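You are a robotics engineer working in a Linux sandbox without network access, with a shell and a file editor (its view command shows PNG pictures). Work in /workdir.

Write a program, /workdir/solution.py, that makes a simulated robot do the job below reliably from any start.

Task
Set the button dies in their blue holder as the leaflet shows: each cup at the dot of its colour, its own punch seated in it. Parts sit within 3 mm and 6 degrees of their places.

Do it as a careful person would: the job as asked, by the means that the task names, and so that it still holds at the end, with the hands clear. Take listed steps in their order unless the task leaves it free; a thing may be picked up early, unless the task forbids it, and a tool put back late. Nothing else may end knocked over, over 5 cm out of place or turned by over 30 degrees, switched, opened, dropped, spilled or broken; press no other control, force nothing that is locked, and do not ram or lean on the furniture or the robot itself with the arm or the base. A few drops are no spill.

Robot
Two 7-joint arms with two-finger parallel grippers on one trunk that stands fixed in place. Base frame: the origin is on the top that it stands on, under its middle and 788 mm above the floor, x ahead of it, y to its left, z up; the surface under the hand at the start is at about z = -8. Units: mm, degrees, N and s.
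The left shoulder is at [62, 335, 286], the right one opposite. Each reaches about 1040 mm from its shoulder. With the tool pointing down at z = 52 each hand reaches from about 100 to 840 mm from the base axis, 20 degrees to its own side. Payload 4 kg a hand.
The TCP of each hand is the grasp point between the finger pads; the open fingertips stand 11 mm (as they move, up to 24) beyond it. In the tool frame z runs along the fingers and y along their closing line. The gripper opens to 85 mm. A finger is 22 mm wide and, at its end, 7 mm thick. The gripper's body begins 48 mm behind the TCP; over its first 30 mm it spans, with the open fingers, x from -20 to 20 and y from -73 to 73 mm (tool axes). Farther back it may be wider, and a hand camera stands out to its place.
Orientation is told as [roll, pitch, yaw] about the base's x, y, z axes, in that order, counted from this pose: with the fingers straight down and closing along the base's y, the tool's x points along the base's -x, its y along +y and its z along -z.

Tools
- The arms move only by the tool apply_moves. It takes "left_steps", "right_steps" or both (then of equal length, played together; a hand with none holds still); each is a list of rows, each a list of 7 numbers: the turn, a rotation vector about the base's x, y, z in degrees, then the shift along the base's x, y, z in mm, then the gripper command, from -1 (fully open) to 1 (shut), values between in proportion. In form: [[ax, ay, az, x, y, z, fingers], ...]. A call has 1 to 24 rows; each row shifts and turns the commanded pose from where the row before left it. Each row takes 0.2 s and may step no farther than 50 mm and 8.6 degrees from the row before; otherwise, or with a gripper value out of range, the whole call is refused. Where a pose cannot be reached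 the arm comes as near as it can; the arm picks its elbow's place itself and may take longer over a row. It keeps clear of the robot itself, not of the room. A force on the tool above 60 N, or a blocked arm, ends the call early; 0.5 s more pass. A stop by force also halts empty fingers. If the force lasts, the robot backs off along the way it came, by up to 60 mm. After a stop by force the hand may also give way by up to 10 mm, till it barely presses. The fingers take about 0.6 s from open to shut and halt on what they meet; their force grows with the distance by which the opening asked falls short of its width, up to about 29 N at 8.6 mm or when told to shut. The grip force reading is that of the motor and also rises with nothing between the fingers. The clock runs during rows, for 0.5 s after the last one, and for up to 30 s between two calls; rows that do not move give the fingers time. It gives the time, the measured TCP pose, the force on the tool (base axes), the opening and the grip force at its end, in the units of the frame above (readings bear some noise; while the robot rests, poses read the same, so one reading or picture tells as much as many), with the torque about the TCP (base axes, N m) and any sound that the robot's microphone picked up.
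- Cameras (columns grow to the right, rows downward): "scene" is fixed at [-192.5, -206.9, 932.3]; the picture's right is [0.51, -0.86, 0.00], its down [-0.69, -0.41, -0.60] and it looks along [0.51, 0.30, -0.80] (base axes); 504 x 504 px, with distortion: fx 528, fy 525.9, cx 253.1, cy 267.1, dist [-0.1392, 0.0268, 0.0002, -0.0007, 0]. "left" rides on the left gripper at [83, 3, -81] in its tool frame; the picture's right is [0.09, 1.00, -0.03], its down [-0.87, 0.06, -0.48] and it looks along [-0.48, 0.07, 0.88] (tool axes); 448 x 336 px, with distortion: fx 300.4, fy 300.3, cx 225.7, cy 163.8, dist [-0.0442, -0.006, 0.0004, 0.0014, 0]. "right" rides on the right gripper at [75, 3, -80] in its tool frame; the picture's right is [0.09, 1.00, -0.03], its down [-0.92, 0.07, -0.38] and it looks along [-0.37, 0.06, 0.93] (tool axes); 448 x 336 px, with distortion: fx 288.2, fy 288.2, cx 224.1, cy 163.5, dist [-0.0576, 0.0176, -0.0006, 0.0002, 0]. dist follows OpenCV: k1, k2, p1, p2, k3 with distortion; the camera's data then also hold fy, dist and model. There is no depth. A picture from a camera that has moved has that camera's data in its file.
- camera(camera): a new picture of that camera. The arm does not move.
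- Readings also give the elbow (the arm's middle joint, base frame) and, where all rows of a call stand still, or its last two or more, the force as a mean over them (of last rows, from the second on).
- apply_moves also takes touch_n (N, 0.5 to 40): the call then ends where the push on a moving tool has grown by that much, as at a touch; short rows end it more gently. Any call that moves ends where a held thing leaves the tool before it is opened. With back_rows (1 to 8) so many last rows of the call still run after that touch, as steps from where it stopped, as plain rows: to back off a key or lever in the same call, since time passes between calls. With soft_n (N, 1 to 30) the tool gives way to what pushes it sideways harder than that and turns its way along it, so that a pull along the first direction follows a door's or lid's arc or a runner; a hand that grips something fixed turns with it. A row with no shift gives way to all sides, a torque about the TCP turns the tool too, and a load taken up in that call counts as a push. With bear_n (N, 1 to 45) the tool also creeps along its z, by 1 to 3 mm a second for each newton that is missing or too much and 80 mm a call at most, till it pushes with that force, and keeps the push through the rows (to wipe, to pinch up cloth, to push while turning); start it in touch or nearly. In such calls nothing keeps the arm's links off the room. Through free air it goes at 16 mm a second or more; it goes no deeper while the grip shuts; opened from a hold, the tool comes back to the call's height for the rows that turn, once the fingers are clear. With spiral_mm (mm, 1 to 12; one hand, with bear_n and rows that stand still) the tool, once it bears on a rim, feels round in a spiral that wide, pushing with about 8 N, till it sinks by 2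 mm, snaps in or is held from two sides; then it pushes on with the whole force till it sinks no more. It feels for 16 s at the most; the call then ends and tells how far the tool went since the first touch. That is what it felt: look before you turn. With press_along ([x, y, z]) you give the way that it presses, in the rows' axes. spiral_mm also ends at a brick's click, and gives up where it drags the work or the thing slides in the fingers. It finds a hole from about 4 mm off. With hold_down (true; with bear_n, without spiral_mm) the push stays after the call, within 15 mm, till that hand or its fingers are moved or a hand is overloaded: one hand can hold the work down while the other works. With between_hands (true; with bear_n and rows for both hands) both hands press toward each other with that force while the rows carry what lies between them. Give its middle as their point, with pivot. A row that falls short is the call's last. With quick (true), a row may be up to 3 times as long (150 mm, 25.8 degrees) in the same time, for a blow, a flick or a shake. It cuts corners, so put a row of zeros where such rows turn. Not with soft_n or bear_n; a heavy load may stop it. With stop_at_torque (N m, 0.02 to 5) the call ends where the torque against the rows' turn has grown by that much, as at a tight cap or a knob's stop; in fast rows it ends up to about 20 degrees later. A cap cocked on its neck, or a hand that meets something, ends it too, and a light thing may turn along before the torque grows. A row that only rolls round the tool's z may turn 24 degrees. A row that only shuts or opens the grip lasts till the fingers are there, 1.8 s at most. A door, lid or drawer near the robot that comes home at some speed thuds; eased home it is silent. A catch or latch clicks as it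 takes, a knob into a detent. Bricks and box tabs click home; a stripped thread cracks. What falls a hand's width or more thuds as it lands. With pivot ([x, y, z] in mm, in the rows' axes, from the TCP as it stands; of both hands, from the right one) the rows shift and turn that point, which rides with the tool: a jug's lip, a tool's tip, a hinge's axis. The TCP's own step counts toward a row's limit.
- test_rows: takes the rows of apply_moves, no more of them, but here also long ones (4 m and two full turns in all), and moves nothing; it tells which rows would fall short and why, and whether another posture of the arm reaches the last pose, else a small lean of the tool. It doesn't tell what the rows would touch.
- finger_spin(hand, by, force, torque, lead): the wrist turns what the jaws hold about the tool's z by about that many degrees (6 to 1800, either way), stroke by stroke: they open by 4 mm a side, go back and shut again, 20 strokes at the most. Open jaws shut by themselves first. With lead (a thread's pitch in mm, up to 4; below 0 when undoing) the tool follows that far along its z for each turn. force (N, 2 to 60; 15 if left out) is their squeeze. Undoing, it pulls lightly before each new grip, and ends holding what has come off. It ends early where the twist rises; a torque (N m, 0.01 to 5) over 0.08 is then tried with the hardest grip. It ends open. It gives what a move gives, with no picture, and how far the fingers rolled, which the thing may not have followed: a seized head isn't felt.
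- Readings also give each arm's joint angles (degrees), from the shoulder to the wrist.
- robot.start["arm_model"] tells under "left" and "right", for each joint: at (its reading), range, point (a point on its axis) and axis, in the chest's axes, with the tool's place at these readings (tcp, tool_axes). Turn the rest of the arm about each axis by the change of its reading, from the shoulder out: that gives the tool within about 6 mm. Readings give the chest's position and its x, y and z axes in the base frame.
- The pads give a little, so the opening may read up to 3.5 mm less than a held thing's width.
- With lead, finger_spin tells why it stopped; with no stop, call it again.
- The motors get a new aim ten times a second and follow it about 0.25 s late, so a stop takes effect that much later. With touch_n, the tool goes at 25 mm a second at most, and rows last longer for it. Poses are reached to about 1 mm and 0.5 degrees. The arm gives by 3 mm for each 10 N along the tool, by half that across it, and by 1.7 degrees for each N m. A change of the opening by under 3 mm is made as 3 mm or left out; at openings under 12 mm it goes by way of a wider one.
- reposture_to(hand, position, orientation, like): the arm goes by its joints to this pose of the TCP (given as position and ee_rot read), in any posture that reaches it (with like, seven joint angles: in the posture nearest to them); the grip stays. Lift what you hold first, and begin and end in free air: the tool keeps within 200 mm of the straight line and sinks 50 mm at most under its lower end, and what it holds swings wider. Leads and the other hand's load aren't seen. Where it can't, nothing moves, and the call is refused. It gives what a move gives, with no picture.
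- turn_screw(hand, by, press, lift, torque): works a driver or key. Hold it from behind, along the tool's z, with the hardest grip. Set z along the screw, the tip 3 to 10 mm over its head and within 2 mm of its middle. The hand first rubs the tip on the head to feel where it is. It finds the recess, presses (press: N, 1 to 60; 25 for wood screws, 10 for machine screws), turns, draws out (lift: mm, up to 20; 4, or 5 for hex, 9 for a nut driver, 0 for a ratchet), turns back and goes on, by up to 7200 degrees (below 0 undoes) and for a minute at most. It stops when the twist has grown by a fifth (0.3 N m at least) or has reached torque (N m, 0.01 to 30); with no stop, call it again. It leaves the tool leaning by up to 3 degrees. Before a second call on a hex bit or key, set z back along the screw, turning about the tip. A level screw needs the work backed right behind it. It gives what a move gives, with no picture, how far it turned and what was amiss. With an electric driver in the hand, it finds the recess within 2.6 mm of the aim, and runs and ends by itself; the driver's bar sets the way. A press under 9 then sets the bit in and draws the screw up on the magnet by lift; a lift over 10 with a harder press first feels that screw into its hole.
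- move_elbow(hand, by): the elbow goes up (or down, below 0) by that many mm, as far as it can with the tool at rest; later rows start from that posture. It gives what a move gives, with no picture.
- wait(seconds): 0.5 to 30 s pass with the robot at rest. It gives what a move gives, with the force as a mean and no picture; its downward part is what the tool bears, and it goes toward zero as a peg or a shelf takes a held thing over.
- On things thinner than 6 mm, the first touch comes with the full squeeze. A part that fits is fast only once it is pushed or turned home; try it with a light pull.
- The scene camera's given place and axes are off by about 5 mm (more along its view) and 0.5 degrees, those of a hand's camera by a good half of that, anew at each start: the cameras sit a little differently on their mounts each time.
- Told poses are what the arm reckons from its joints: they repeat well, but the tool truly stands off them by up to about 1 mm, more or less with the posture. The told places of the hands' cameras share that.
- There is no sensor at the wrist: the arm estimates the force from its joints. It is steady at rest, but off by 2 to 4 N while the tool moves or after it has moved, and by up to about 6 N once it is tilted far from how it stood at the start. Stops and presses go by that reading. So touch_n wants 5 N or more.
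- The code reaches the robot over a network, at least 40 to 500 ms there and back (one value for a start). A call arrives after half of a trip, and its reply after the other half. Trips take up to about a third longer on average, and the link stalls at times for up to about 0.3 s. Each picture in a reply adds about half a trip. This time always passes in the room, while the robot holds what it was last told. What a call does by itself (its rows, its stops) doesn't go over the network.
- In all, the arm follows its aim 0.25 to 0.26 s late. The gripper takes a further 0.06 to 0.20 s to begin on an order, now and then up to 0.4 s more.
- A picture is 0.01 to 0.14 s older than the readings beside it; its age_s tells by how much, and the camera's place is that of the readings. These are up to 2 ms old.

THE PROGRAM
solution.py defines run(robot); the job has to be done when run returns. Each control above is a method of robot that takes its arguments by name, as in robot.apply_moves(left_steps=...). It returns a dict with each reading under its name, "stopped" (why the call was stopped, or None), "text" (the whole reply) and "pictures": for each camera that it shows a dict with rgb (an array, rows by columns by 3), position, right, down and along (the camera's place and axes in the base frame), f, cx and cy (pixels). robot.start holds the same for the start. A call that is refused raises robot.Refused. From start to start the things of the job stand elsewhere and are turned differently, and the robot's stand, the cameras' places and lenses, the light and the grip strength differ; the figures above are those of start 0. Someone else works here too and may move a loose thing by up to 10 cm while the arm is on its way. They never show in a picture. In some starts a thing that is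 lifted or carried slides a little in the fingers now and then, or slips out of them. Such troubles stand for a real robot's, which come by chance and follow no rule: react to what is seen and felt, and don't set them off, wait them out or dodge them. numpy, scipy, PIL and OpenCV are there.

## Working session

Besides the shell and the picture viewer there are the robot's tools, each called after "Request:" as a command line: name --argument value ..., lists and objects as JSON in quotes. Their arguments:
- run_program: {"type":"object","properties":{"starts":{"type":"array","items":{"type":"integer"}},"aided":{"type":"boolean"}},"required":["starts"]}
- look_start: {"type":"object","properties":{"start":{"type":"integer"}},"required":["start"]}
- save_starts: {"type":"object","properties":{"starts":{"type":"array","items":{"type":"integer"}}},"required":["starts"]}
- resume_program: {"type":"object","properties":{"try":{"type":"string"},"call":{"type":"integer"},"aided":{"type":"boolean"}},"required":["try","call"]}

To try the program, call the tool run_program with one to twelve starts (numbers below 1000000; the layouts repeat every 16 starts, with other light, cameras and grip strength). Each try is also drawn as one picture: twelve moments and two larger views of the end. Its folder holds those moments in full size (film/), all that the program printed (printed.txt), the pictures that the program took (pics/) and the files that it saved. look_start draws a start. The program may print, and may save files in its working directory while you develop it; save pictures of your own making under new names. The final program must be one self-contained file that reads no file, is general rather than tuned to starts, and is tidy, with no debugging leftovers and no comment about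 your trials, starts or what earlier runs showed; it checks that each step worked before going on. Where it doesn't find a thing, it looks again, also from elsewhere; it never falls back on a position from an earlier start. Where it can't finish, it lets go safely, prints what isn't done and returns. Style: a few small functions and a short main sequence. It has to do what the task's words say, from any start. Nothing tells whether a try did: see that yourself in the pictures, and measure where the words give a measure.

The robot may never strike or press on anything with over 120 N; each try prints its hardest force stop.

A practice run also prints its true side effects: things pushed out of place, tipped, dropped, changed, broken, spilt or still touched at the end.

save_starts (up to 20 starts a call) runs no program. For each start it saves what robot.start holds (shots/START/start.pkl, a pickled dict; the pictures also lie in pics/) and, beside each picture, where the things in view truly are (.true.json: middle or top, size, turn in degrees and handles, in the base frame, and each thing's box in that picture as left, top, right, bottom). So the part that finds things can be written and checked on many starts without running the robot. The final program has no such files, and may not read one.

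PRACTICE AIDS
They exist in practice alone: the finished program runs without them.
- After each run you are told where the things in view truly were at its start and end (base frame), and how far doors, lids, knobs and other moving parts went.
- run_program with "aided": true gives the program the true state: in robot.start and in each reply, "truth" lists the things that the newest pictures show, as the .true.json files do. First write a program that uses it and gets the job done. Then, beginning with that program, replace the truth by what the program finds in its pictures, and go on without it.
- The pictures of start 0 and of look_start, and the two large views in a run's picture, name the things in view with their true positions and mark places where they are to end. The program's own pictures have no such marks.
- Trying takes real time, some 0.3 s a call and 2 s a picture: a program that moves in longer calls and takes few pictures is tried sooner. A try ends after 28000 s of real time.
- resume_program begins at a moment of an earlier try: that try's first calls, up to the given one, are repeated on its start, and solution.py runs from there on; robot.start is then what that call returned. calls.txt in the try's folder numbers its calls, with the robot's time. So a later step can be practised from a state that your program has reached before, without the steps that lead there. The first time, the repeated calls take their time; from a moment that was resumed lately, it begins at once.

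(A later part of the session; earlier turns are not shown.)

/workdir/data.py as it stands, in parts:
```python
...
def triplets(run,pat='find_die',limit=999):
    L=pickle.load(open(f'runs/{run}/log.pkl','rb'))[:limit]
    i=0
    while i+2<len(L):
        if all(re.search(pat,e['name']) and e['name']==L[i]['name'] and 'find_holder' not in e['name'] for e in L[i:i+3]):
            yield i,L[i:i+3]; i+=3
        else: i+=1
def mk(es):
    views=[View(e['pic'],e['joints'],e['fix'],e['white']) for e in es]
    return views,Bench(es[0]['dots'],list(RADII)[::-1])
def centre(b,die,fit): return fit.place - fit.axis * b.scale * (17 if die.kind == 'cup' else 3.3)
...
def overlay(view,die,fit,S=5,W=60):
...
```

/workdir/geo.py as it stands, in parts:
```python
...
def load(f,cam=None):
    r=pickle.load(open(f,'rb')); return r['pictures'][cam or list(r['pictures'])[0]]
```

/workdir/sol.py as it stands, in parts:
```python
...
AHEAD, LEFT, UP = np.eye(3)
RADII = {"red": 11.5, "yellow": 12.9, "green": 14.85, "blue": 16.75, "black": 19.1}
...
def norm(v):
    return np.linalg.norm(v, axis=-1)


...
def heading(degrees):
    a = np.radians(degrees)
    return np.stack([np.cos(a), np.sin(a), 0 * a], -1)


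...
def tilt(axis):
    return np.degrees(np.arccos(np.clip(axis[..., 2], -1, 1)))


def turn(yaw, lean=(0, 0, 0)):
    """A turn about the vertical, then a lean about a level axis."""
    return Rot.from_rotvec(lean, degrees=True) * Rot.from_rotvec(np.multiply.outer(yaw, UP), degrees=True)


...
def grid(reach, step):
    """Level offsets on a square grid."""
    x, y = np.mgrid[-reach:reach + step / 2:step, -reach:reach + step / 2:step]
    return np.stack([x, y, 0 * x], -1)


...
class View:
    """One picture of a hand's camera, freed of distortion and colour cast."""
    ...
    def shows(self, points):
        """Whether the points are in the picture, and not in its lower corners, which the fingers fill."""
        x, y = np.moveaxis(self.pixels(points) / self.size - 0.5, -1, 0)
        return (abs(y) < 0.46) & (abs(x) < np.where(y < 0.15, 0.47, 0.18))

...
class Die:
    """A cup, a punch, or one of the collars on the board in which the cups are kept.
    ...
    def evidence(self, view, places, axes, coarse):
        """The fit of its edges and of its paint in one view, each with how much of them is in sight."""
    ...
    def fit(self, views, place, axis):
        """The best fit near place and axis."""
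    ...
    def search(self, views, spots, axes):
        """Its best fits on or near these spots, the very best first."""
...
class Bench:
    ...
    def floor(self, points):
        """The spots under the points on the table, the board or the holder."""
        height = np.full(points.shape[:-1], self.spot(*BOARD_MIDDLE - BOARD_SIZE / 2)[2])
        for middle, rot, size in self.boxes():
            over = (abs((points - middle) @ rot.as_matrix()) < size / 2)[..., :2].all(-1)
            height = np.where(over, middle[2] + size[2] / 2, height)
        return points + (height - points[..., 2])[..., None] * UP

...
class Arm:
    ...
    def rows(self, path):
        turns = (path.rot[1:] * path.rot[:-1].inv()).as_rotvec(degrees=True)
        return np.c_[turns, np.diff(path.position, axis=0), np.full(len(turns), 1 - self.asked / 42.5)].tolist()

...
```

View /workdir/v/a.png

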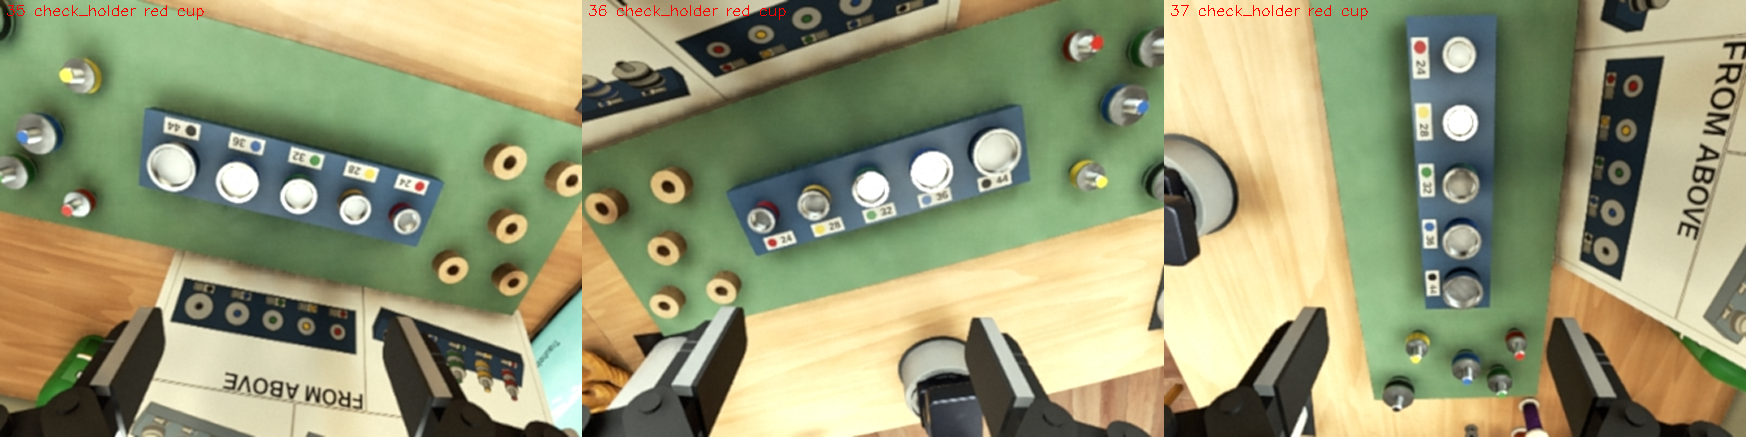

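```bash
cd /workdir && f=runs/014_start10/out.txt; n=$(grep -n "DROP yellow punch" $f | cut -d: -f1); sed -n "$n,\$p" $f | grep -E ' pic | ok |^[a-z]' | tr -s ' ' | cut -c1-170 | head -20; p=$(sed -n "$n,\$p" $f | grep -m1 ' pic ' | awk '{print $2}'); cat > t37.py <<E
from data import *
L=pickle.load(open('runs/014_start10/log.pkl','rb'))
es=L[$p:$p+3];views,b=mk(es);rows=[]
rows.append(np.hstack([cv2.resize(e['pic']['rgb'][...,::-1],(576,432)) for e in es]))
r=[]
for kind,col,p,t,az in (('cup','red',[407.2,182.8,19.2],133,47),('punch','yellow',[285.2,200.7,27.1],142,117)):
    die=Die(kind,col,b.scale,None);fit=die.fit(views,np.array(p),turn(0,t*heading(az+90)).apply(UP));print(fit,[v.shows(fit.place) for v in views])
    r+=[overlay(v,die,fit,4,72) for v in views]
cv2.imwrite('v/a.png',np.vstack(rows+[np.hstack(r)]))
E
python t37.py
```

```text
yellow punch: it slipped out of the fingers
 pic 144 find_die yellow punch
 pic 145 find_die yellow punch
 pic 146 find_die yellow punch
 pic 147 find_die yellow punch
 pic 148 find_die yellow punch
 pic 149 find_die yellow punch
 NOTE yellow punch 3 ok 0.28 rival 0.23 yellow cup [334.4 57.7 42.3] tilt 169 az -11 offseat [ 1.5 -0.4 -28.1] ('err', array([-75.2, 166.8, 20.5]), 'truetilt', 90)
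Sighting(score=np.float64(0.37403736135875815), place=array([414.51, 190.81,   6.29]), axis=array([ 0.42,  0.51, -0.75])) [np.True_, np.False_, np.True_]
Sighting(score=np.float64(0.25012705439752964), place=array([285.18, 200.79,  26.96]), axis=array([-0.28,  0.54, -0.79])) [np.True_, np.True_, np.True_]
```

View /workdir/v/a.png

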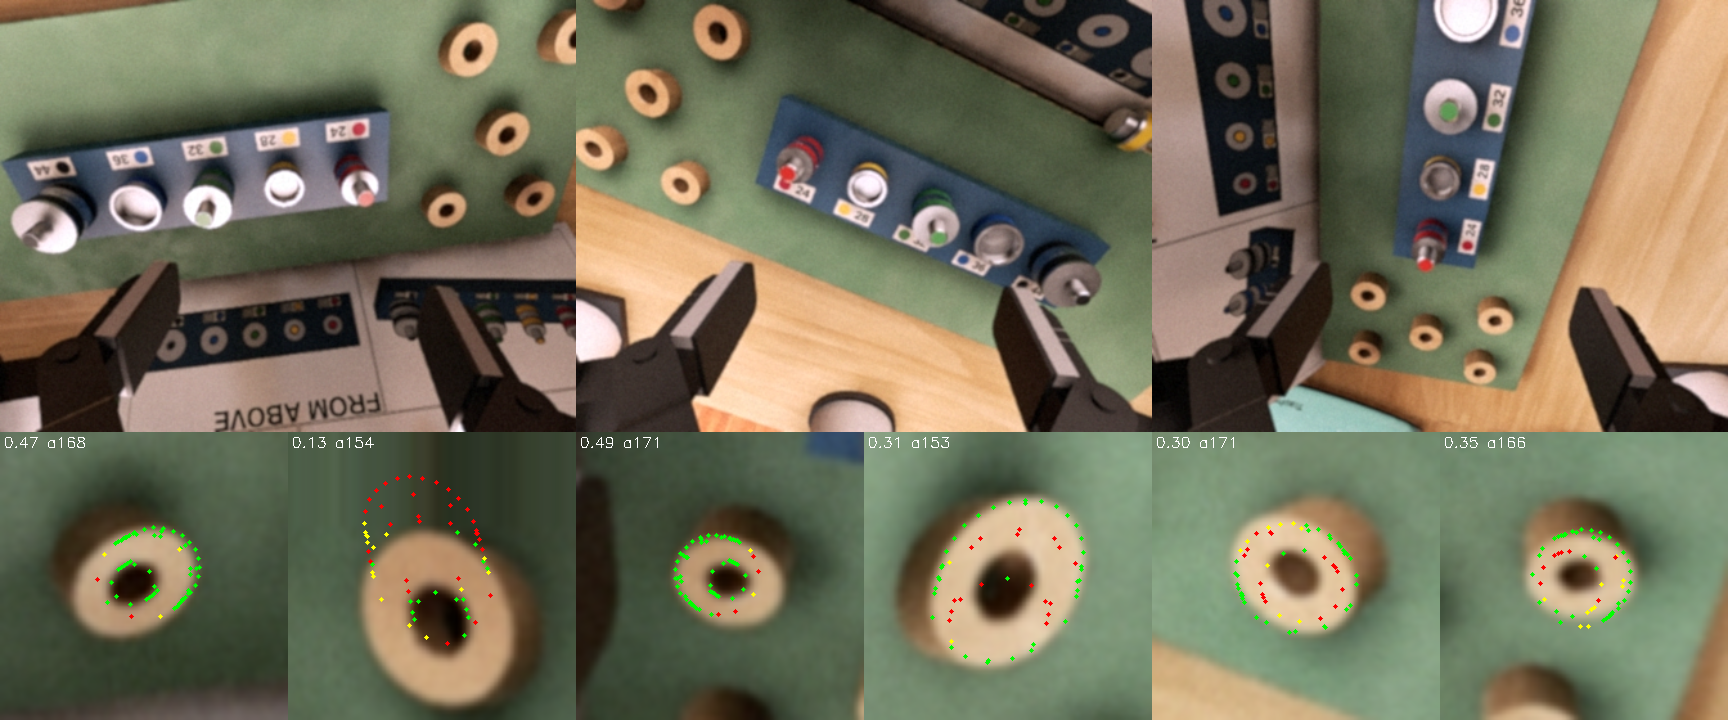

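```bash
cd /workdir && cat > mkset.py <<'E'
from data import *
import sys
out=[]
for run in sys.argv[2:]:
    seen=set()
    for i,es in triplets(run,'find_die|survey|check_holder',limit=60 if run=='010_start19' else 999):
        views,b=mk(es);T=es[-1]['truth']
        for die in b.dies:
            t=T.get(die.name+' die')
            if not t or es[0]['truth'].get(die.name+' die',{}).get('centre')!=t['centre']: continue
            c=np.array(t['centre'],float)
            target=es[0]['name'].endswith(die.name) and 'find_die' in es[0]['name']
            if not all(v.shows(c) for v in views) or ('find_die' in es[0]['name'] and not target): continue
            key=(die.name,tuple(c),round(es[1]['pos'][2]/40),es[1]['side'])
            if key in seen: continue
            seen.add(key)
            if t['tilt']<5: fit=die.fit(views,c+UP*b.scale*(17 if die.kind=='cup' else 3.3),UP)
            else:
                ax=np.array([turn(0,t['tilt']*heading(w)).apply(UP) for w in range(0,360,18)])
                fit=die.search(views,b.floor(c+grid(20,2.5).reshape(-1,3)),ax)[0]
            e=norm(centre(b,die,fit)-c)
            if e<4: out.append((run,i,die.colour,die.kind,tuple(fit)))
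            else: print('skip',run,i,die.name,t['tilt'],e,fit.score)
pickle.dump(out,open(sys.argv[1],'wb'));print(len(out))
E
(python mkset.py s1.pkl 014_start20 014_start21 011_start19 010_start20 & python mkset.py s2.pkl 014_start12 014_start10 010_start0 010_start19; wait)
```

```text
skip 014_start20 157 black cup 0 4.246321933980041 0.1929553798184173
skip 014_start20 157 blue cup 0 14.386856537180538 0.29579693478766284
skip 014_start21 92 blue cup 0 6.5877576486488465 0.20521806095369274
skip 011_start19 99 blue cup 0 13.528527756652965 0.30930032506497684
skip 011_start19 99 green cup 0 13.769805574653546 0.23850531069394126
135
skip 014_start12 138 blue cup 0 13.649719497904837 0.30931872150003603
skip 010_start0 77 blue cup 0 5.841632813286498 0.16609290195790313
146
```

```bash
cd /workdir && cat > ev.py <<'E'
from data import *
import sys,itertools
S=sum((pickle.load(open(f,'rb')) for f in sys.argv[3:] or ('s1.pkl','s2.pkl')),[])
SIG,PW=float(sys.argv[1]),float(sys.argv[2])
oi=Die.__init__
def ni(s,*a):
    oi(s,*a)
    if SIG:
        sights = heading(np.arange(181))[:, None, None, [1, 2, 0]]
        d=norm(np.cross(s.outline[:,None]-s.outline,sights))
        w=s.outline_weights
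        w=w/((np.exp(-(d/SIG)**2)*w[:,None]).sum(2)+.01)
        s.outline_weights=w/w.sum(1,keepdims=True)
def match(self, views, places, axes, coarse=False):
    edges, length, paint, area = sum(self.evidence(view, places, axes, coarse) for view in views)
    return edges / length.clip(min(len(views), 2)) * (1-PW + PW * (paint + 0.25) / (area + 0.5))
if PW: Die.__init__=ni;Die.match=match
res=[];cache={}
for (run,i),g in itertools.groupby(S,key=lambda x:x[:2]):
    if run not in cache: cache={run:pickle.load(open(f'runs/{run}/log.pkl','rb'))};b=None
    es=cache[run][i:i+3]
    views=[View(e['pic'],e['joints'],e['fix'],e['white']) for e in es]
    b=b or mk(es)[1]
    for _,_,col,kind,fit in g:
        if kind=='cup' and es[0]['side']=='left' and 'check' in es[0]['name']: continue
        die=next(d for d in b.dies if d.name==f'{col} {kind}')
        f=die.fit(views,*fit[1:])
        r=max((o.fit(views,f.place,f.axis).score,o.name) for o in b.dies if o is not die and abs(RADII[o.colour]-RADII[col])<2.5)
        res.append((kind+('_up' if tilt(f.axis)<6 else '_fallen'),f.score,f.score-r[0],run,i,die.name,r[1]))
print('sig',SIG,'pw',PW)
for k in sorted({r[0] for r in res}):
    a=np.array([r[1:3] for r in res if r[0]==k]);print(' ',k,len(a),'score',np.percentile(a[:,0],[0,5,50]),'margin',np.percentile(a[:,1],[0,5,15,50]))
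print('  worst',[(round(float(r[1]),2),round(float(r[2]),2),r[3][4:],*r[4:]) for r in sorted(res,key=lambda r:r[2])[:4]])
E
time ( (python ev.py 0 .4; python ev.py 2.5 .4) > v/o1.txt & (python ev.py 0 .6; python ev.py 2.5 .6) > v/o2.txt; wait); cat v/o1.txt v/o2.txt
```

```text
sig 0.0 pw 0.4
  cup_fallen 42 score [0.22 0.26 0.3 ] margin [0.01 0.02 0.09 0.13]
  cup_up 98 score [0.25 0.29 0.34] margin [-0.03  0.02  0.09  0.13]
  punch_fallen 6 score [0.15 0.17 0.22] margin [0.04 0.05 0.06 0.09]
  punch_up 119 score [0.32 0.38 0.44] margin [0.08 0.11 0.13 0.17]
  worst [(0.27, -0.03, 'start21', 35, 'green cup', 'blue cup'), (0.28, 0.0, 'start10', 70, 'green cup', 'blue cup'), (0.31, 0.01, 'start19', 57, 'green cup', 'blue cup'), (0.3, 0.01, 'start12', 14, 'red cup', 'red punch')]
sig 2.5 pw 0.4
  cup_fallen 42 score [0.23 0.26 0.29] margin [0.03 0.05 0.1  0.13]
  cup_up 98 score [0.25 0.28 0.33] margin [-0.02  0.01  0.07  0.11]
  punch_fallen 6 score [0.15 0.17 0.23] margin [0.04 0.05 0.07 0.09]
  punch_up 119 score [0.35 0.38 0.45] margin [0.12 0.15 0.17 0.2 ]
  worst [(0.26, -0.02, 'start21', 35, 'green cup', 'blue cup'), (0.27, -0.01, 'start10', 70, 'green cup', 'blue cup'), (0.28, -0.0, 'start12', 100, 'green cup', 'blue cup'), (0.28, -0.0, 'start21', 38, 'green cup', 'blue cup')]
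sig 0.0 pw 0.6
  cup_fallen 43 score [0.22 0.25 0.29] margin [0.01 0.03 0.07 0.17]
  cup_up 97 score [0.22 0.24 0.32] margin [-0.06 -0.02  0.09  0.14]
  punch_fallen 6 score [0.15 0.16 0.22] margin [0.07 0.08 0.09 0.12]
  punch_up 119 score [0.32 0.36 0.43] margin [0.05 0.11 0.14 0.19]
  worst [(0.22, -0.06, 'start21', 35, 'green cup', 'blue cup'), (0.24, -0.03, 'start10', 70, 'green cup', 'blue cup'), (0.25, -0.03, 'start19', 57, 'green cup', 'blue cup'), (0.23, -0.03, 'start21', 38, 'green cup', 'blue cup')]
sig 2.5 pw 0.6
  cup_fallen 43 score [0.23 0.26 0.29] margin [0.03 0.05 0.09 0.18]
  cup_up 97 score [0.21 0.23 0.31] margin [-0.07 -0.01  0.06  0.13]
  punch_fallen 6 score [0.14 0.16 0.23] margin [0.07 0.08 0.1  0.13]
  punch_up 119 score [0.35 0.37 0.44] margin [0.08 0.15 0.17 0.21]
  worst [(0.21, -0.07, 'start21', 35, 'green cup', 'blue cup'), (0.22, -0.04, 'start21', 38, 'green cup', 'blue cup'), (0.21, -0.03, 'start12', 83, 'green cup', 'blue cup'), (0.23, -0.03, 'start12', 100, 'green cup', 'blue cup')]
real	3m38.531s
user	7m3.785s
sys	0m7.264s
```

```bash
cd /workdir && wc -l sol.py && sed -n 1,480p sol.py
```

```text
939 sol.py
"""Set the button dies in their holder: each cup at the dot of its colour, then each punch in its cup.

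An arm cannot reach down close to its own shoulder, so each takes the dies on the far side of the holder.
Lengths are in mm and angles in degrees. The sizes of things are nominal; their scale is measured on the holder.
"""
from collections import namedtuple
from itertools import pairwise, permutations, product

import cv2
import numpy as np
from scipy.optimize import least_squares, linear_sum_assignment
from scipy.spatial.transform import Rotation as Rot

AHEAD, LEFT, UP = np.eye(3)
RADII = {"red": 11.5, "yellow": 12.9, "green": 14.85, "blue": 16.75, "black": 19.1}
HUES = {"red": (4, 20), "yellow": (47, 14), "green": (115, 40), "blue": (205, 40), "wood": (30, 16)}  # middle, half width
DOT_SPAN, DOT_RADIUS, DOT_TO_HOLE = 201.8, 4.55, np.array([28.8, -7.4, 0])
HOLDER_SIZE, DOTS_TO_MIDDLE = np.array([66, 261.6, 22.8]), np.array([24.5, -11.4, -11.4])
BOARD_SIZE, BOARD_MIDDLE = np.array([213, 587, 24]), np.array([-5, 0, -34.8])  # from the holder's top
SEAT_HEIGHT = {"cup": 19, "punch": 32.5}  # of a seated die's place over the holder
SEAT_DEPTH = {"cup": 15, "punch": 8.5}  # how far a die sinks into its seat
FIELD = {"cup": 220, "punch": -220}  # how far left of the holder the search for the loose dies begins
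POSTS = [([60, 330, 0], 65), ([60, -330, 0], 65), ([0, 0, 0], 65)]  # the arms' feet and the camera's mast
PAD, WRIST = 15.8, 310  # the pads' holding spot lies beyond the TCP, the wrist behind it
UPPER_ARM, FOREARM = 420, 314
CLEAR_DOT, CLEAR_DIE, CLEAR_COLLAR = 0.35, 0.19, 0.25  # least scores that count as seen

Pose = namedtuple("Pose", "position rot")
Sighting = namedtuple("Sighting", "score place axis")
Hold = namedtuple("Hold", "cost lean tcp width opening")  # the hand in the die's own frame


class Trouble(Exception):
    """A step did not work."""


# Geometry

def norm(v):
    return np.linalg.norm(v, axis=-1)


def unit(v):
    return v / (norm(v)[..., None] + 1e-9)


def heading(degrees):
    a = np.radians(degrees)
    return np.stack([np.cos(a), np.sin(a), 0 * a], -1)


def bearing(v):
    return np.degrees(np.arctan2(v[..., 1], v[..., 0]))


def tilt(axis):
    return np.degrees(np.arccos(np.clip(axis[..., 2], -1, 1)))


def turn(yaw, lean=(0, 0, 0)):
    """A turn about the vertical, then a lean about a level axis."""
    return Rot.from_rotvec(lean, degrees=True) * Rot.from_rotvec(np.multiply.outer(yaw, UP), degrees=True)


def lean_to(axis):
    return tilt(axis)[..., None] * unit(np.cross(UP, axis))


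def yaw_of(rot):
    return 2 * bearing(rot.as_quat()[..., [3, 2]])


def offset_pose(pose, joints, offsets):
    """A pose on the hand after small turns of the joints, each given by a point and its axis."""
    turns = np.radians(offsets)[:, None] * joints[:, 1]
    return Pose(pose.position + np.cross(turns, pose.position - joints[:, 0]).sum(0), Rot.from_rotvec(turns.sum(0)) * pose.rot)


def grid(reach, step):
    """Level offsets on a square grid."""
    x, y = np.mgrid[-reach:reach + step / 2:step, -reach:reach + step / 2:step]
    return np.stack([x, y, 0 * x], -1)


def box_distance(points, size):
    """From points to a box round the origin; negative inside."""
    beyond = abs(points) - size / 2
    return norm(beyond.clip(0)) + beyond.max(-1).clip(None, 0)


def solid_distance(points, solids, axis=UP):
    """From points to the nearest of some cylinders (radius, bottom, top) on one axis; negative inside."""
    along = points @ axis
    off = np.sqrt(abs((points ** 2).sum(-1) - along ** 2))
    beyond = [(off - radius, np.maximum(bottom - along, along - top)) for radius, bottom, top in solids]
    return np.min([np.hypot(a.clip(0), b.clip(0)) + np.maximum(a, b).clip(None, 0) for a, b in beyond], 0)


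def climb(score, start, steps, rounds=4):
    """Pattern search near start: the highest score and where it is."""
    best = np.array(start, float)
    moves = np.array(list(product(*[(0, -step, step) if step else (0,) for step in steps])))
    while rounds:
        values = score(best + moves)
        best += moves[values.argmax()]
        if not values.max() > values[0] + 1e-3:
            moves, rounds = moves / 2, rounds - 1
    return values.max(), best


# Pictures

def tints(rgb):
    """For each colour, how much each pixel looks like it."""
    hue, saturation, value = cv2.split(cv2.cvtColor(rgb, cv2.COLOR_RGB2HSV))
    vivid = np.clip((saturation * value / (value + 8) - 0.1) / 0.15, 0, 1)
    maps = {name: vivid * np.exp(-(((hue - mid + 180) % 360 - 180) / width) ** 4) for name, (mid, width) in HUES.items()}
    return maps | {"black": np.clip((170 - value) / 70, 0, 1) * np.clip((28 - saturation * value) / 16, 0, 1)}


def edge_maps(rgb):
    """A fine and a coarse map of the edges, as vectors at twice their angle, whatever their contrast."""
    soft = cv2.GaussianBlur(np.sqrt(rgb + 8), (0, 0), 0.7)
    gx, gy = cv2.Scharr(soft, -1, 1, 0) / 32, cv2.Scharr(soft, -1, 0, 1) / 32
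    field = np.dstack([(gy * gy - gx * gx).sum(2), (-2 * gx * gy).sum(2)])
    strength = np.sqrt(norm(field)) + 1e-6
    field /= (strength * (cv2.dilate(strength, np.ones((5, 5))) + 0.15))[..., None]
    return [cv2.GaussianBlur(field, (0, 0), s) - 0.5 * cv2.GaussianBlur(field, (0, 0), s + 2.5) for s in (0.5, 1.5)]


class View:
    """One picture of a hand's camera, freed of distortion and colour cast."""

    def __init__(self, pic, joints, errors, white):
        self.lens = np.array([[pic["f"], 0, pic["cx"]], [0, pic.get("fy", pic["f"]), pic["cy"]], [0, 0, 1]])
        self.size, self.joints = pic["rgb"].shape[1::-1], joints
        self.rgb = (cv2.undistort(pic["rgb"], self.lens, np.array(pic.get("dist", np.zeros(5)))) / white).astype("f4")
        self.edges, self.tints = edge_maps(self.rgb), tints(self.rgb)
        self.told = Pose(np.array(pic["position"]), Rot.from_matrix(np.c_[pic["right"], pic["down"], pic["along"]]))
        self.correct(errors)

    def correct(self, errors):
        """Allow for the errors: the camera's shift and turn on its mount, and the seven joints' offsets."""
        position, rot = offset_pose(self.told, self.joints, errors[6:])
        self.position = position + rot.apply(errors[:3])
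        self.matrix = (rot * Rot.from_rotvec(errors[3:6], degrees=True)).as_matrix() @ self.lens.T

    def pixels(self, points):
        rays = (points - self.position) @ self.matrix
        return rays[..., :2] / rays[..., 2:].clip(1)

    def shows(self, points):
        """Whether the points are in the picture, and not in its lower corners, which the fingers fill."""
        x, y = np.moveaxis(self.pixels(points) / self.size - 0.5, -1, 0)
        return (abs(y) < 0.46) & (abs(x) < np.where(y < 0.15, 0.47, 0.18))

    def sample(self, image, points):
        return cv2.remap(image, self.pixels(points).astype("f4"), None, cv2.INTER_LINEAR)

    def edge_fit(self, points, tangents, coarse=False):
        """How clearly an edge runs along each tangent at each point."""
        d = unit(self.pixels(points + tangents) - self.pixels(points))
        e = self.sample(self.edges[coarse], points)
        return e[..., 0] * (d[..., 0] ** 2 - d[..., 1] ** 2) + e[..., 1] * 2 * d[..., 0] * d[..., 1]

    def dot_fit(self, centres):
        """How clearly a dot shows round each centre."""
        ring = heading(np.arange(0, 360, 10))
        fits = self.edge_fit(centres.reshape(-1, 1, 3) + DOT_RADIUS * ring, np.cross(UP, ring))
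        return fits.mean(1).reshape(centres.shape[:-1])


# The holder's dots

def fit_dot(view, guess):
    tries = guess + grid(3, 0.5).reshape(-1, 3)
    return climb(view.dot_fit, tries[view.dot_fit(tries).argmax()], (0.3, 0.3, 0))


def find_labels(view, centre, reach):
    """Dots on white labels in the level plane through centre: their places, the labels' ways, and scores."""
    points = centre + grid(reach, 1.0)
    plan = np.sqrt(view.sample(view.rgb, points).min(2))
    ways, scores = heading(np.arange(0, 360, 10)), []
    for way in ways:
        u, v = grid(26, 1.0) @ way, grid(26, 1.0) @ np.cross(UP, way)
        label = (abs(u + 7.7) < 14.5) & (abs(v) < 6.5) & (np.hypot(u, v) > DOT_RADIUS)
        digits = (abs(u + 14) < 5.5) & (abs(v) < 3.5)
        mask = (abs(u + 7.7) < 19) & (abs(v) < 10)
        template = cv2.GaussianBlur((label - 0.35 * digits).astype("f4"), (0, 0), 1)
        scores.append(cv2.matchTemplate(plan, template, cv2.TM_CCOEFF_NORMED, mask=mask.astype("f4")))
    spread = cv2.blur(plan ** 2, (15, 15)) - cv2.blur(plan, (15, 15)) ** 2
    scores = np.pad(np.nan_to_num(scores, posinf=0), ((0, 0), (26, 26), (26, 26))) * (spread > 0.5)
    best = scores.max(0)
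    peaks = (best == cv2.dilate(best, np.ones((31, 31)))) & (best > 0.6)
    return points[peaks], ways[scores.argmax(0)[peaks]], best[peaks]


def find_dots(view, centre):
    """The holder's row of five dots, or None."""
    dots, ways, scores = find_labels(view, centre, 280)
    rows = []
    for first, last in permutations(dots, 2):
        if abs(norm(last - first) / DOT_SPAN - 1) < 0.15:
            gaps = norm(np.linspace(first, last, 5)[:, None] - dots)
            row = gaps.argmin(1)
            if gaps.min(1).max() < 10 and (ways[row] @ unit(last - first)).min() > 0.9:
                rows.append(row)
    if not rows:
        return None
    return np.array([fit_dot(view, dot)[1] for dot in dots[max(rows, key=lambda row: scores[row].sum())]])


def calibrate(views, dots):
    """The arm's errors and the dots' places that fit several views of the dots best."""
    sights = []
    for view in views:
        labels = find_labels(view, dots[2], 150)[0]
        for i, dot in enumerate(dots):
            fits = [fit_dot(view, label) for label in labels[norm(labels - dot) < 20]]
            sights += [(view, i, view.pixels(place)) for score, place in fits if score > CLEAR_DOT]

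    def places(x):
        return np.c_[x[14:].reshape(5, 2), np.full(5, x[13])]

    def misfit(x):
        for view in views:
            view.correct(x[:13])
        misses = [view.pixels(places(x)[i]) - pixel for view, i, pixel in sights]
        return np.r_[np.ravel(misses) / 0.3, x[:3] / 3, x[3:6] / 0.3, x[6:13] / 0.12]

    fit = least_squares(misfit, np.r_[np.zeros(13), dots[0, 2], dots[:, :2].ravel()], loss="soft_l1")
    if len(sights) < 15 or np.percentile(abs(fit.fun), 90) > 4:
        raise Trouble("the views of the holder disagree")
    return fit.x[:13], places(fit.x)


def label_white(views, dots):
    paper = dots[1:4, None] + (DOT_RADIUS + 1.3) * heading(np.arange(0, 360, 10))
    white = np.median([np.percentile(view.sample(view.rgb, paper), 70, axis=(0, 1)) for view in views], 0)
    return white / white.mean()


def dot_colours(view, dots):
    patches = dots[:, None] + grid(2, 1).reshape(-1, 3)
    likeness = np.transpose([view.sample(view.tints[colour], patches).mean(1) for colour in RADII])
    return [list(RADII)[i] for i in linear_sum_assignment(likeness, maximize=True)[1]]


# The dies

def by_score(sighting):
    return -sighting.score


def circles(table):
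    return np.vstack([radius * heading(np.arange(count) * 360 / count) + z * UP for radius, z, count in table])


class Die:
    """A cup, a punch, or one of the collars on the board in which the cups are kept.

    Its place is the middle of its body's upper face; its axis points up when it stands.
    """

    def __init__(self, kind, colour, scale, place):
        self.kind, self.colour, self.name = kind, colour, f"{colour} {kind}"
        self.place, self.axis, self.seen, self.seated, self.tried = place, UP, False, False, []
        r = RADII.get(colour)
        if kind == "collar":
            solids, rims, paint = [(14, -17, 0)], [(14, 0, 28), (5.9, 0, 14), (14, -17, 12)], [(10, 0, 12)]
        elif kind == "cup":
            solids = [(r, -19, 0), (5.2, -34, -19)]
            rims = [(r, 0, 28), (r - 3.3, 0, 16), (r, -7.5, 10), (r, -16.7, 12), (r, -19, 10), (5.2, -34, 8)]
            paint = [(r, -10.5, 12), (r, -14, 12)]
        else:
            solids = [(5.6, 0, 15.3), (r, -13.5, 0), (r - 4.3, -21.7, -13.5)]
            rims = [(r, 0, 28), (5.6, 14.8, 8), (4.4, 15.8, 10), (r, -11.5, 12), (r, -13.5, 10), (r - 4.3, -21.7, 12)]
            paint = [(r, -5, 12), (r, -9, 12), (2, 15.8, 4)]
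        self.solids, rims, self.paint = scale * np.array(solids), scale * circles(rims), scale * circles(paint)
        sides = [radius * heading(way) + z * UP
                 for radius, bottom, top in self.solids for way in (-85, 85) for z in np.arange(bottom + 2, top, 4)]
        self.outline = np.vstack([rims, sides])
        self.tangents = np.vstack([unit(np.cross(UP, rims)), [UP] * len(sides)])
        sights = heading(np.arange(181))[:, None, [1, 2, 0]]
        normals = np.where(self.paint[:, 2:] >= 0, UP, unit(self.paint * [1, 1, 0]))
        self.paint_weights = self.exposed(self.paint, sights) * (normals * sights).sum(-1).clip(0) ** 3
        self.outline_weights = self.exposed(self.outline, sights) * norm(np.cross(self.tangents, sights))
        self.outline_weights /= self.outline_weights.sum(1, keepdims=True)

    def exposed(self, points, sights):
        """Which of its own points the die does not hide, along each line of sight."""
        return solid_distance(points + np.arange(1, 40)[:, None, None, None] * sights, self.solids).min(0) > -0.2

    def resting(self, spots, axis):
        """Its place when it rests on a spot with this axis."""
        return spots + UP * (self.solids[:, :1] * norm(axis[:2]) - self.solids[:, 1:] * axis[2]).max()

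    def hull(self, place, axis):
        return place + turn(0, lean_to(axis)).apply(self.outline)

    def evidence(self, view, places, axes, coarse):
        """The fit of its edges and of its paint in one view, each with how much of them is in sight."""
        sight = unit(view.position - places)
        axes = np.broadcast_to(axes, sight.shape)
        across = unit(np.cross(axes, sight))
        frames = np.stack([np.cross(across, axes), across, axes], 1)
        angle = np.degrees(np.arccos((axes * sight).sum(1))).astype(int)
        edges = view.edge_fit(places[:, None] + self.outline @ frames, self.tangents @ frames, coarse)
        paint = view.sample(view.tints[self.colour], places[:, None] + self.paint @ frames)
        lengths, areas = self.outline_weights[angle], self.paint_weights[angle]
        return view.shows(places) * [term.sum(1) for term in (edges * lengths, lengths, paint * areas, areas)]

    def match(self, views, places, axes, coarse=False):
        """How well the die, put at each place along each axis, fits the views."""
        edges, length, paint, area = sum(self.evidence(view, places, axes, coarse) for view in views)
        return edges / length.clip(min(len(views), 2)) * (0.6 + 0.4 * (paint + 0.25) / (area + 0.5))

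    def shift_fit(self, views, place, axis):
        """The best fit near place with this axis. A single view leaves the height as it is."""
        tries = place + grid(3, 1).reshape(-1, 3)
        start = tries[self.match(views, tries, axis).argmax()]
        return Sighting(*climb(lambda x: self.match(views, x, axis), start, (1, 1, len(views) > 1)), axis)

    def fit(self, views, place, axis):
        """The best fit near place and axis."""
        sideways = np.linalg.svd(axis[None])[2][1:]

        def pose(x):
            axes = unit(axis + x[..., 3:] @ sideways)
            return x[..., :3] + 4 * (axes - axis), axes

        score, x = climb(lambda x: self.match(views, *pose(x)), [*place, 0, 0], (1, 1, 1, 0.08, 0.08))
        place, axis = pose(x)
        return self.shift_fit(views, place, UP) if tilt(axis) < 12 else Sighting(score, place, axis)

    def guesses(self, view, views, spots, axes):
        """Rough fits in one view, each slid along its line of sight to where it suits all views."""
        spots = spots[view.shows(spots)]
        scores = np.array([self.match([view], self.resting(spots, axis), axis, True) for axis in axes])
        for _ in range(8 + len(axes) // 2):
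            a, s = np.unravel_index(scores.argmax(), scores.shape)
            scores[np.ix_(axes @ axes[a] > 0.8, norm(spots - spots[s]) < 8)] = -1
            place = self.resting(spots[s], axes[a])
            line = place + np.arange(-30, 31, 2)[:, None] * unit(view.position - place)
            fits = self.match(views, line, axes[a], True)
            yield Sighting(fits.max(), line[fits.argmax()], axes[a])

    def search(self, views, spots, axes):
        """Its best fits on or near these spots, the very best first."""
        guesses = []
        for guess in sorted((guess for view in views for guess in self.guesses(view, views, spots, axes)), key=by_score):
            if all(norm(guess.place - better.place) > 4 or guess.axis @ better.axis < 0.98 for better in guesses):
                guesses.append(guess)
        return sorted((self.fit(views, place, axis) for _, place, axis in guesses[:6 + len(axes) // 4]), key=by_score)


class Bench:
    """What is known of the holder, of the board under it and of the dies."""

    def __init__(self, dots, colours):
        self.dots, self.colours, self.scale = dots, colours, norm(dots[4] - dots[0]) / DOT_SPAN
        self.yaw = (bearing(dots[4] - dots[0]) % 180) - 90
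        self.origin = np.r_[self.holder().position[:2], dots[0, 2]]
        self.dies = [Die(kind, colour, self.scale, self.spot(0, FIELD[kind])) for kind in FIELD for colour in colours]
        self.collar, self.collars = Die("collar", "wood", self.scale, None), []

    def holder(self):
        rot = turn(bearing(self.dots[4] - self.dots[0]) - 90)
        return Pose(self.dots.mean(0) + rot.apply(self.scale * DOTS_TO_MIDDLE), rot)

    def spot(self, ahead, left, up=0):
        return self.origin + turn(self.yaw).apply(self.scale * np.array([ahead, left, up]))

    def seat(self, die):
        offset = self.scale * (DOT_TO_HOLE + SEAT_HEIGHT[die.kind] * UP)
        return self.dots[self.colours.index(die.colour)] + self.holder().rot.apply(offset)

    def boxes(self):
        return [(self.spot(*BOARD_MIDDLE), turn(self.yaw), self.scale * BOARD_SIZE),
                (*self.holder(), self.scale * HOLDER_SIZE)]

    def floor(self, points):
        """The spots under the points on the table, the board or the holder."""
        height = np.full(points.shape[:-1], self.spot(*BOARD_MIDDLE - BOARD_SIZE / 2)[2])
        for middle, rot, size in self.boxes():
            over = (abs((points - middle) @ rot.as_matrix()) < size / 2)[..., :2].all(-1)
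            height = np.where(over, middle[2] + size[2] / 2, height)
        return points + (height - points[..., 2])[..., None] * UP

    def spots(self, centre):
        return self.floor(centre + grid(135, 2.5).reshape(-1, 3))

    def gaps(self, points, but=None):
        """The distances from the points to the table, the board, the holder, the leaflet, and each post, collar and die."""
        gaps = [points[..., 2] - self.spot(*BOARD_MIDDLE - BOARD_SIZE / 2)[2]]
        gaps += [box_distance((points - middle) @ rot.as_matrix(), size) for middle, rot, size in self.boxes()]
        gaps += [(points - self.spot(100, 0, -45)) @ (0.5 * UP - 0.866 * heading(self.yaw))]
        gaps += [solid_distance(points - foot, [(radius, -50, 700)]) for foot, radius in POSTS]
        gaps += [solid_distance(points - place, self.collar.solids) for place in self.collars]
        others = [die for die in self.dies if die.seen and die is not but]
        return np.array(gaps + [solid_distance(points - die.place, die.solids, die.axis) for die in others])

    def free_spots(self, die):
        """Spots on the board in front of the holder with room for a die, the nearest first."""
        spots = self.floor(np.array([self.spot(-66, left) for left in range(-160, 161, 40)]))
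        spots = spots[self.gaps(spots + 15 * UP, die)[2:].min(0) > 28]
        return spots[norm(spots - die.place).argsort()]

    def follow_holder(self, views, near):
        """Follow a small shift and turn of the holder by its dots; False if they are not there."""
        def moved(x):
            arms = self.dots - near
            angle = np.radians(x[..., None, 2:])
            return self.dots + x[..., None, :] * [1, 1, 0] + angle * np.cross(UP, arms + angle / 2 * np.cross(UP, arms))

        def score(x):
            return sum(view.dot_fit(moved(x)).clip(0.2).sum(1) for view in views) - 0.01 * abs(x[:, 2])

        tries = (grid(10, 1).reshape(-1, 1, 3) + np.arange(-5, 6)[:, None] * UP).reshape(-1, 3)
        dots = moved(climb(score, tries[score(tries).argmax()], (0.5, 0.5, 0.5))[1])
        if sum(view.dot_fit(dots).max() > CLEAR_DOT for view in views) < min(len(views), 2):
            return False
        self.move_holder(dots)
        return True

    def move_holder(self, dots):
        self.dots = dots
        for die in self.dies:
            if die.seated:
                die.place = self.seat(die)

    def note_collars(self, views, centre):
        """Mark the empty collars round a spot."""
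        for score, place, _ in self.collar.search(views, self.spots(centre), UP[None]):
            if score > CLEAR_COLLAR and norm(place - self.collar.resting(self.floor(place), UP)) < 4:
                self.collars = [known for known in self.collars if norm(known - place) > 12] + [place]

    def note(self, die, views, fit):
        """Take a fit as the die's pose if it is clear, if it clears the board and if no other thing suits it better."""
        refit = Die.fit if len(views) > 1 else Die.shift_fit
        top = fit.place + 9 * (UP - fit.axis)
        rivals = [(self.collar, top, UP)] + [(other, fit.place, fit.axis) for other in self.dies if other is not die]
        die.seen = (fit.score > CLEAR_DIE and self.gaps(die.hull(fit.place, fit.axis))[:2].min() > -4
                    and all(refit(other, views, *pose).score < fit.score for other, *pose in rivals))
        if die.seen:
            die.place, die.axis = fit.place, fit.axis
            self.collars = [known for known in self.collars if norm(known - top) > 12]
        die.seated = die.seen and norm(die.place - self.seat(die)) < 3 and tilt(die.axis) < 6
        return die.seen


# The arms

def finger_balls(opening):
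    """Balls (x, y, z, radius) that fill the fingers. In the hand's frame y is the closing line and z points back."""
    one = [(x, y, -22.3, 1.5) for x in (-9.5, -3, 3, 9.5) for y in (1.5, 5.5)]
    one += [(x, y, z, 3.5) for x, y in ((-7.5, 3.5), (7.5, 3.5), (-4, 9.7), (4, 9.7)) for z in (-16, -9, -2)]
    one += [(0, 6, 12, 11), (0, 17, 28, 17)]
    balls = np.array(one) + np.multiply.outer(opening, [[0, 0.5, 0, 0]])
    return np.concatenate([balls, balls * [1, -1, 1, 1]], -2)


def raised(pose, height):
    position, rot = pose
    return Pose(position.clip([-np.inf, -np.inf, height]), rot)


class Arm:
    def __init__(self, robot, side):
        self.robot, self.side, self.reply = robot, side, robot.start
        self.own_side = 1 if side == "left" else -1
        self.model, self.chest = robot.start["arm_model"][side], np.array(robot.start["chest position"])
        self.shoulder = self.chest + self.model["point"][1]
        self.errors, self.white = np.zeros(13), np.ones(3)
        self.aim, self.asked, self.load = self.pose(), 85, None
        pic = robot.start["pictures"][side]
        self.eye, self.gaze = self.aim.rot.inv().apply([pic["position"] - self.aim.position, pic["along"] - 0.1 * pic["down"]])
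        self.body = np.array([(*self.eye - 12 * self.gaze, 28), (0, 0, 68, 20), (0, 53, 65, 20), (0, -53, 65, 20),
                              (-55, 30, 165, 25), (-55, -30, 165, 25), *[(0, 0, z, 45) for z in (120, 180, 245, WRIST)]])
```

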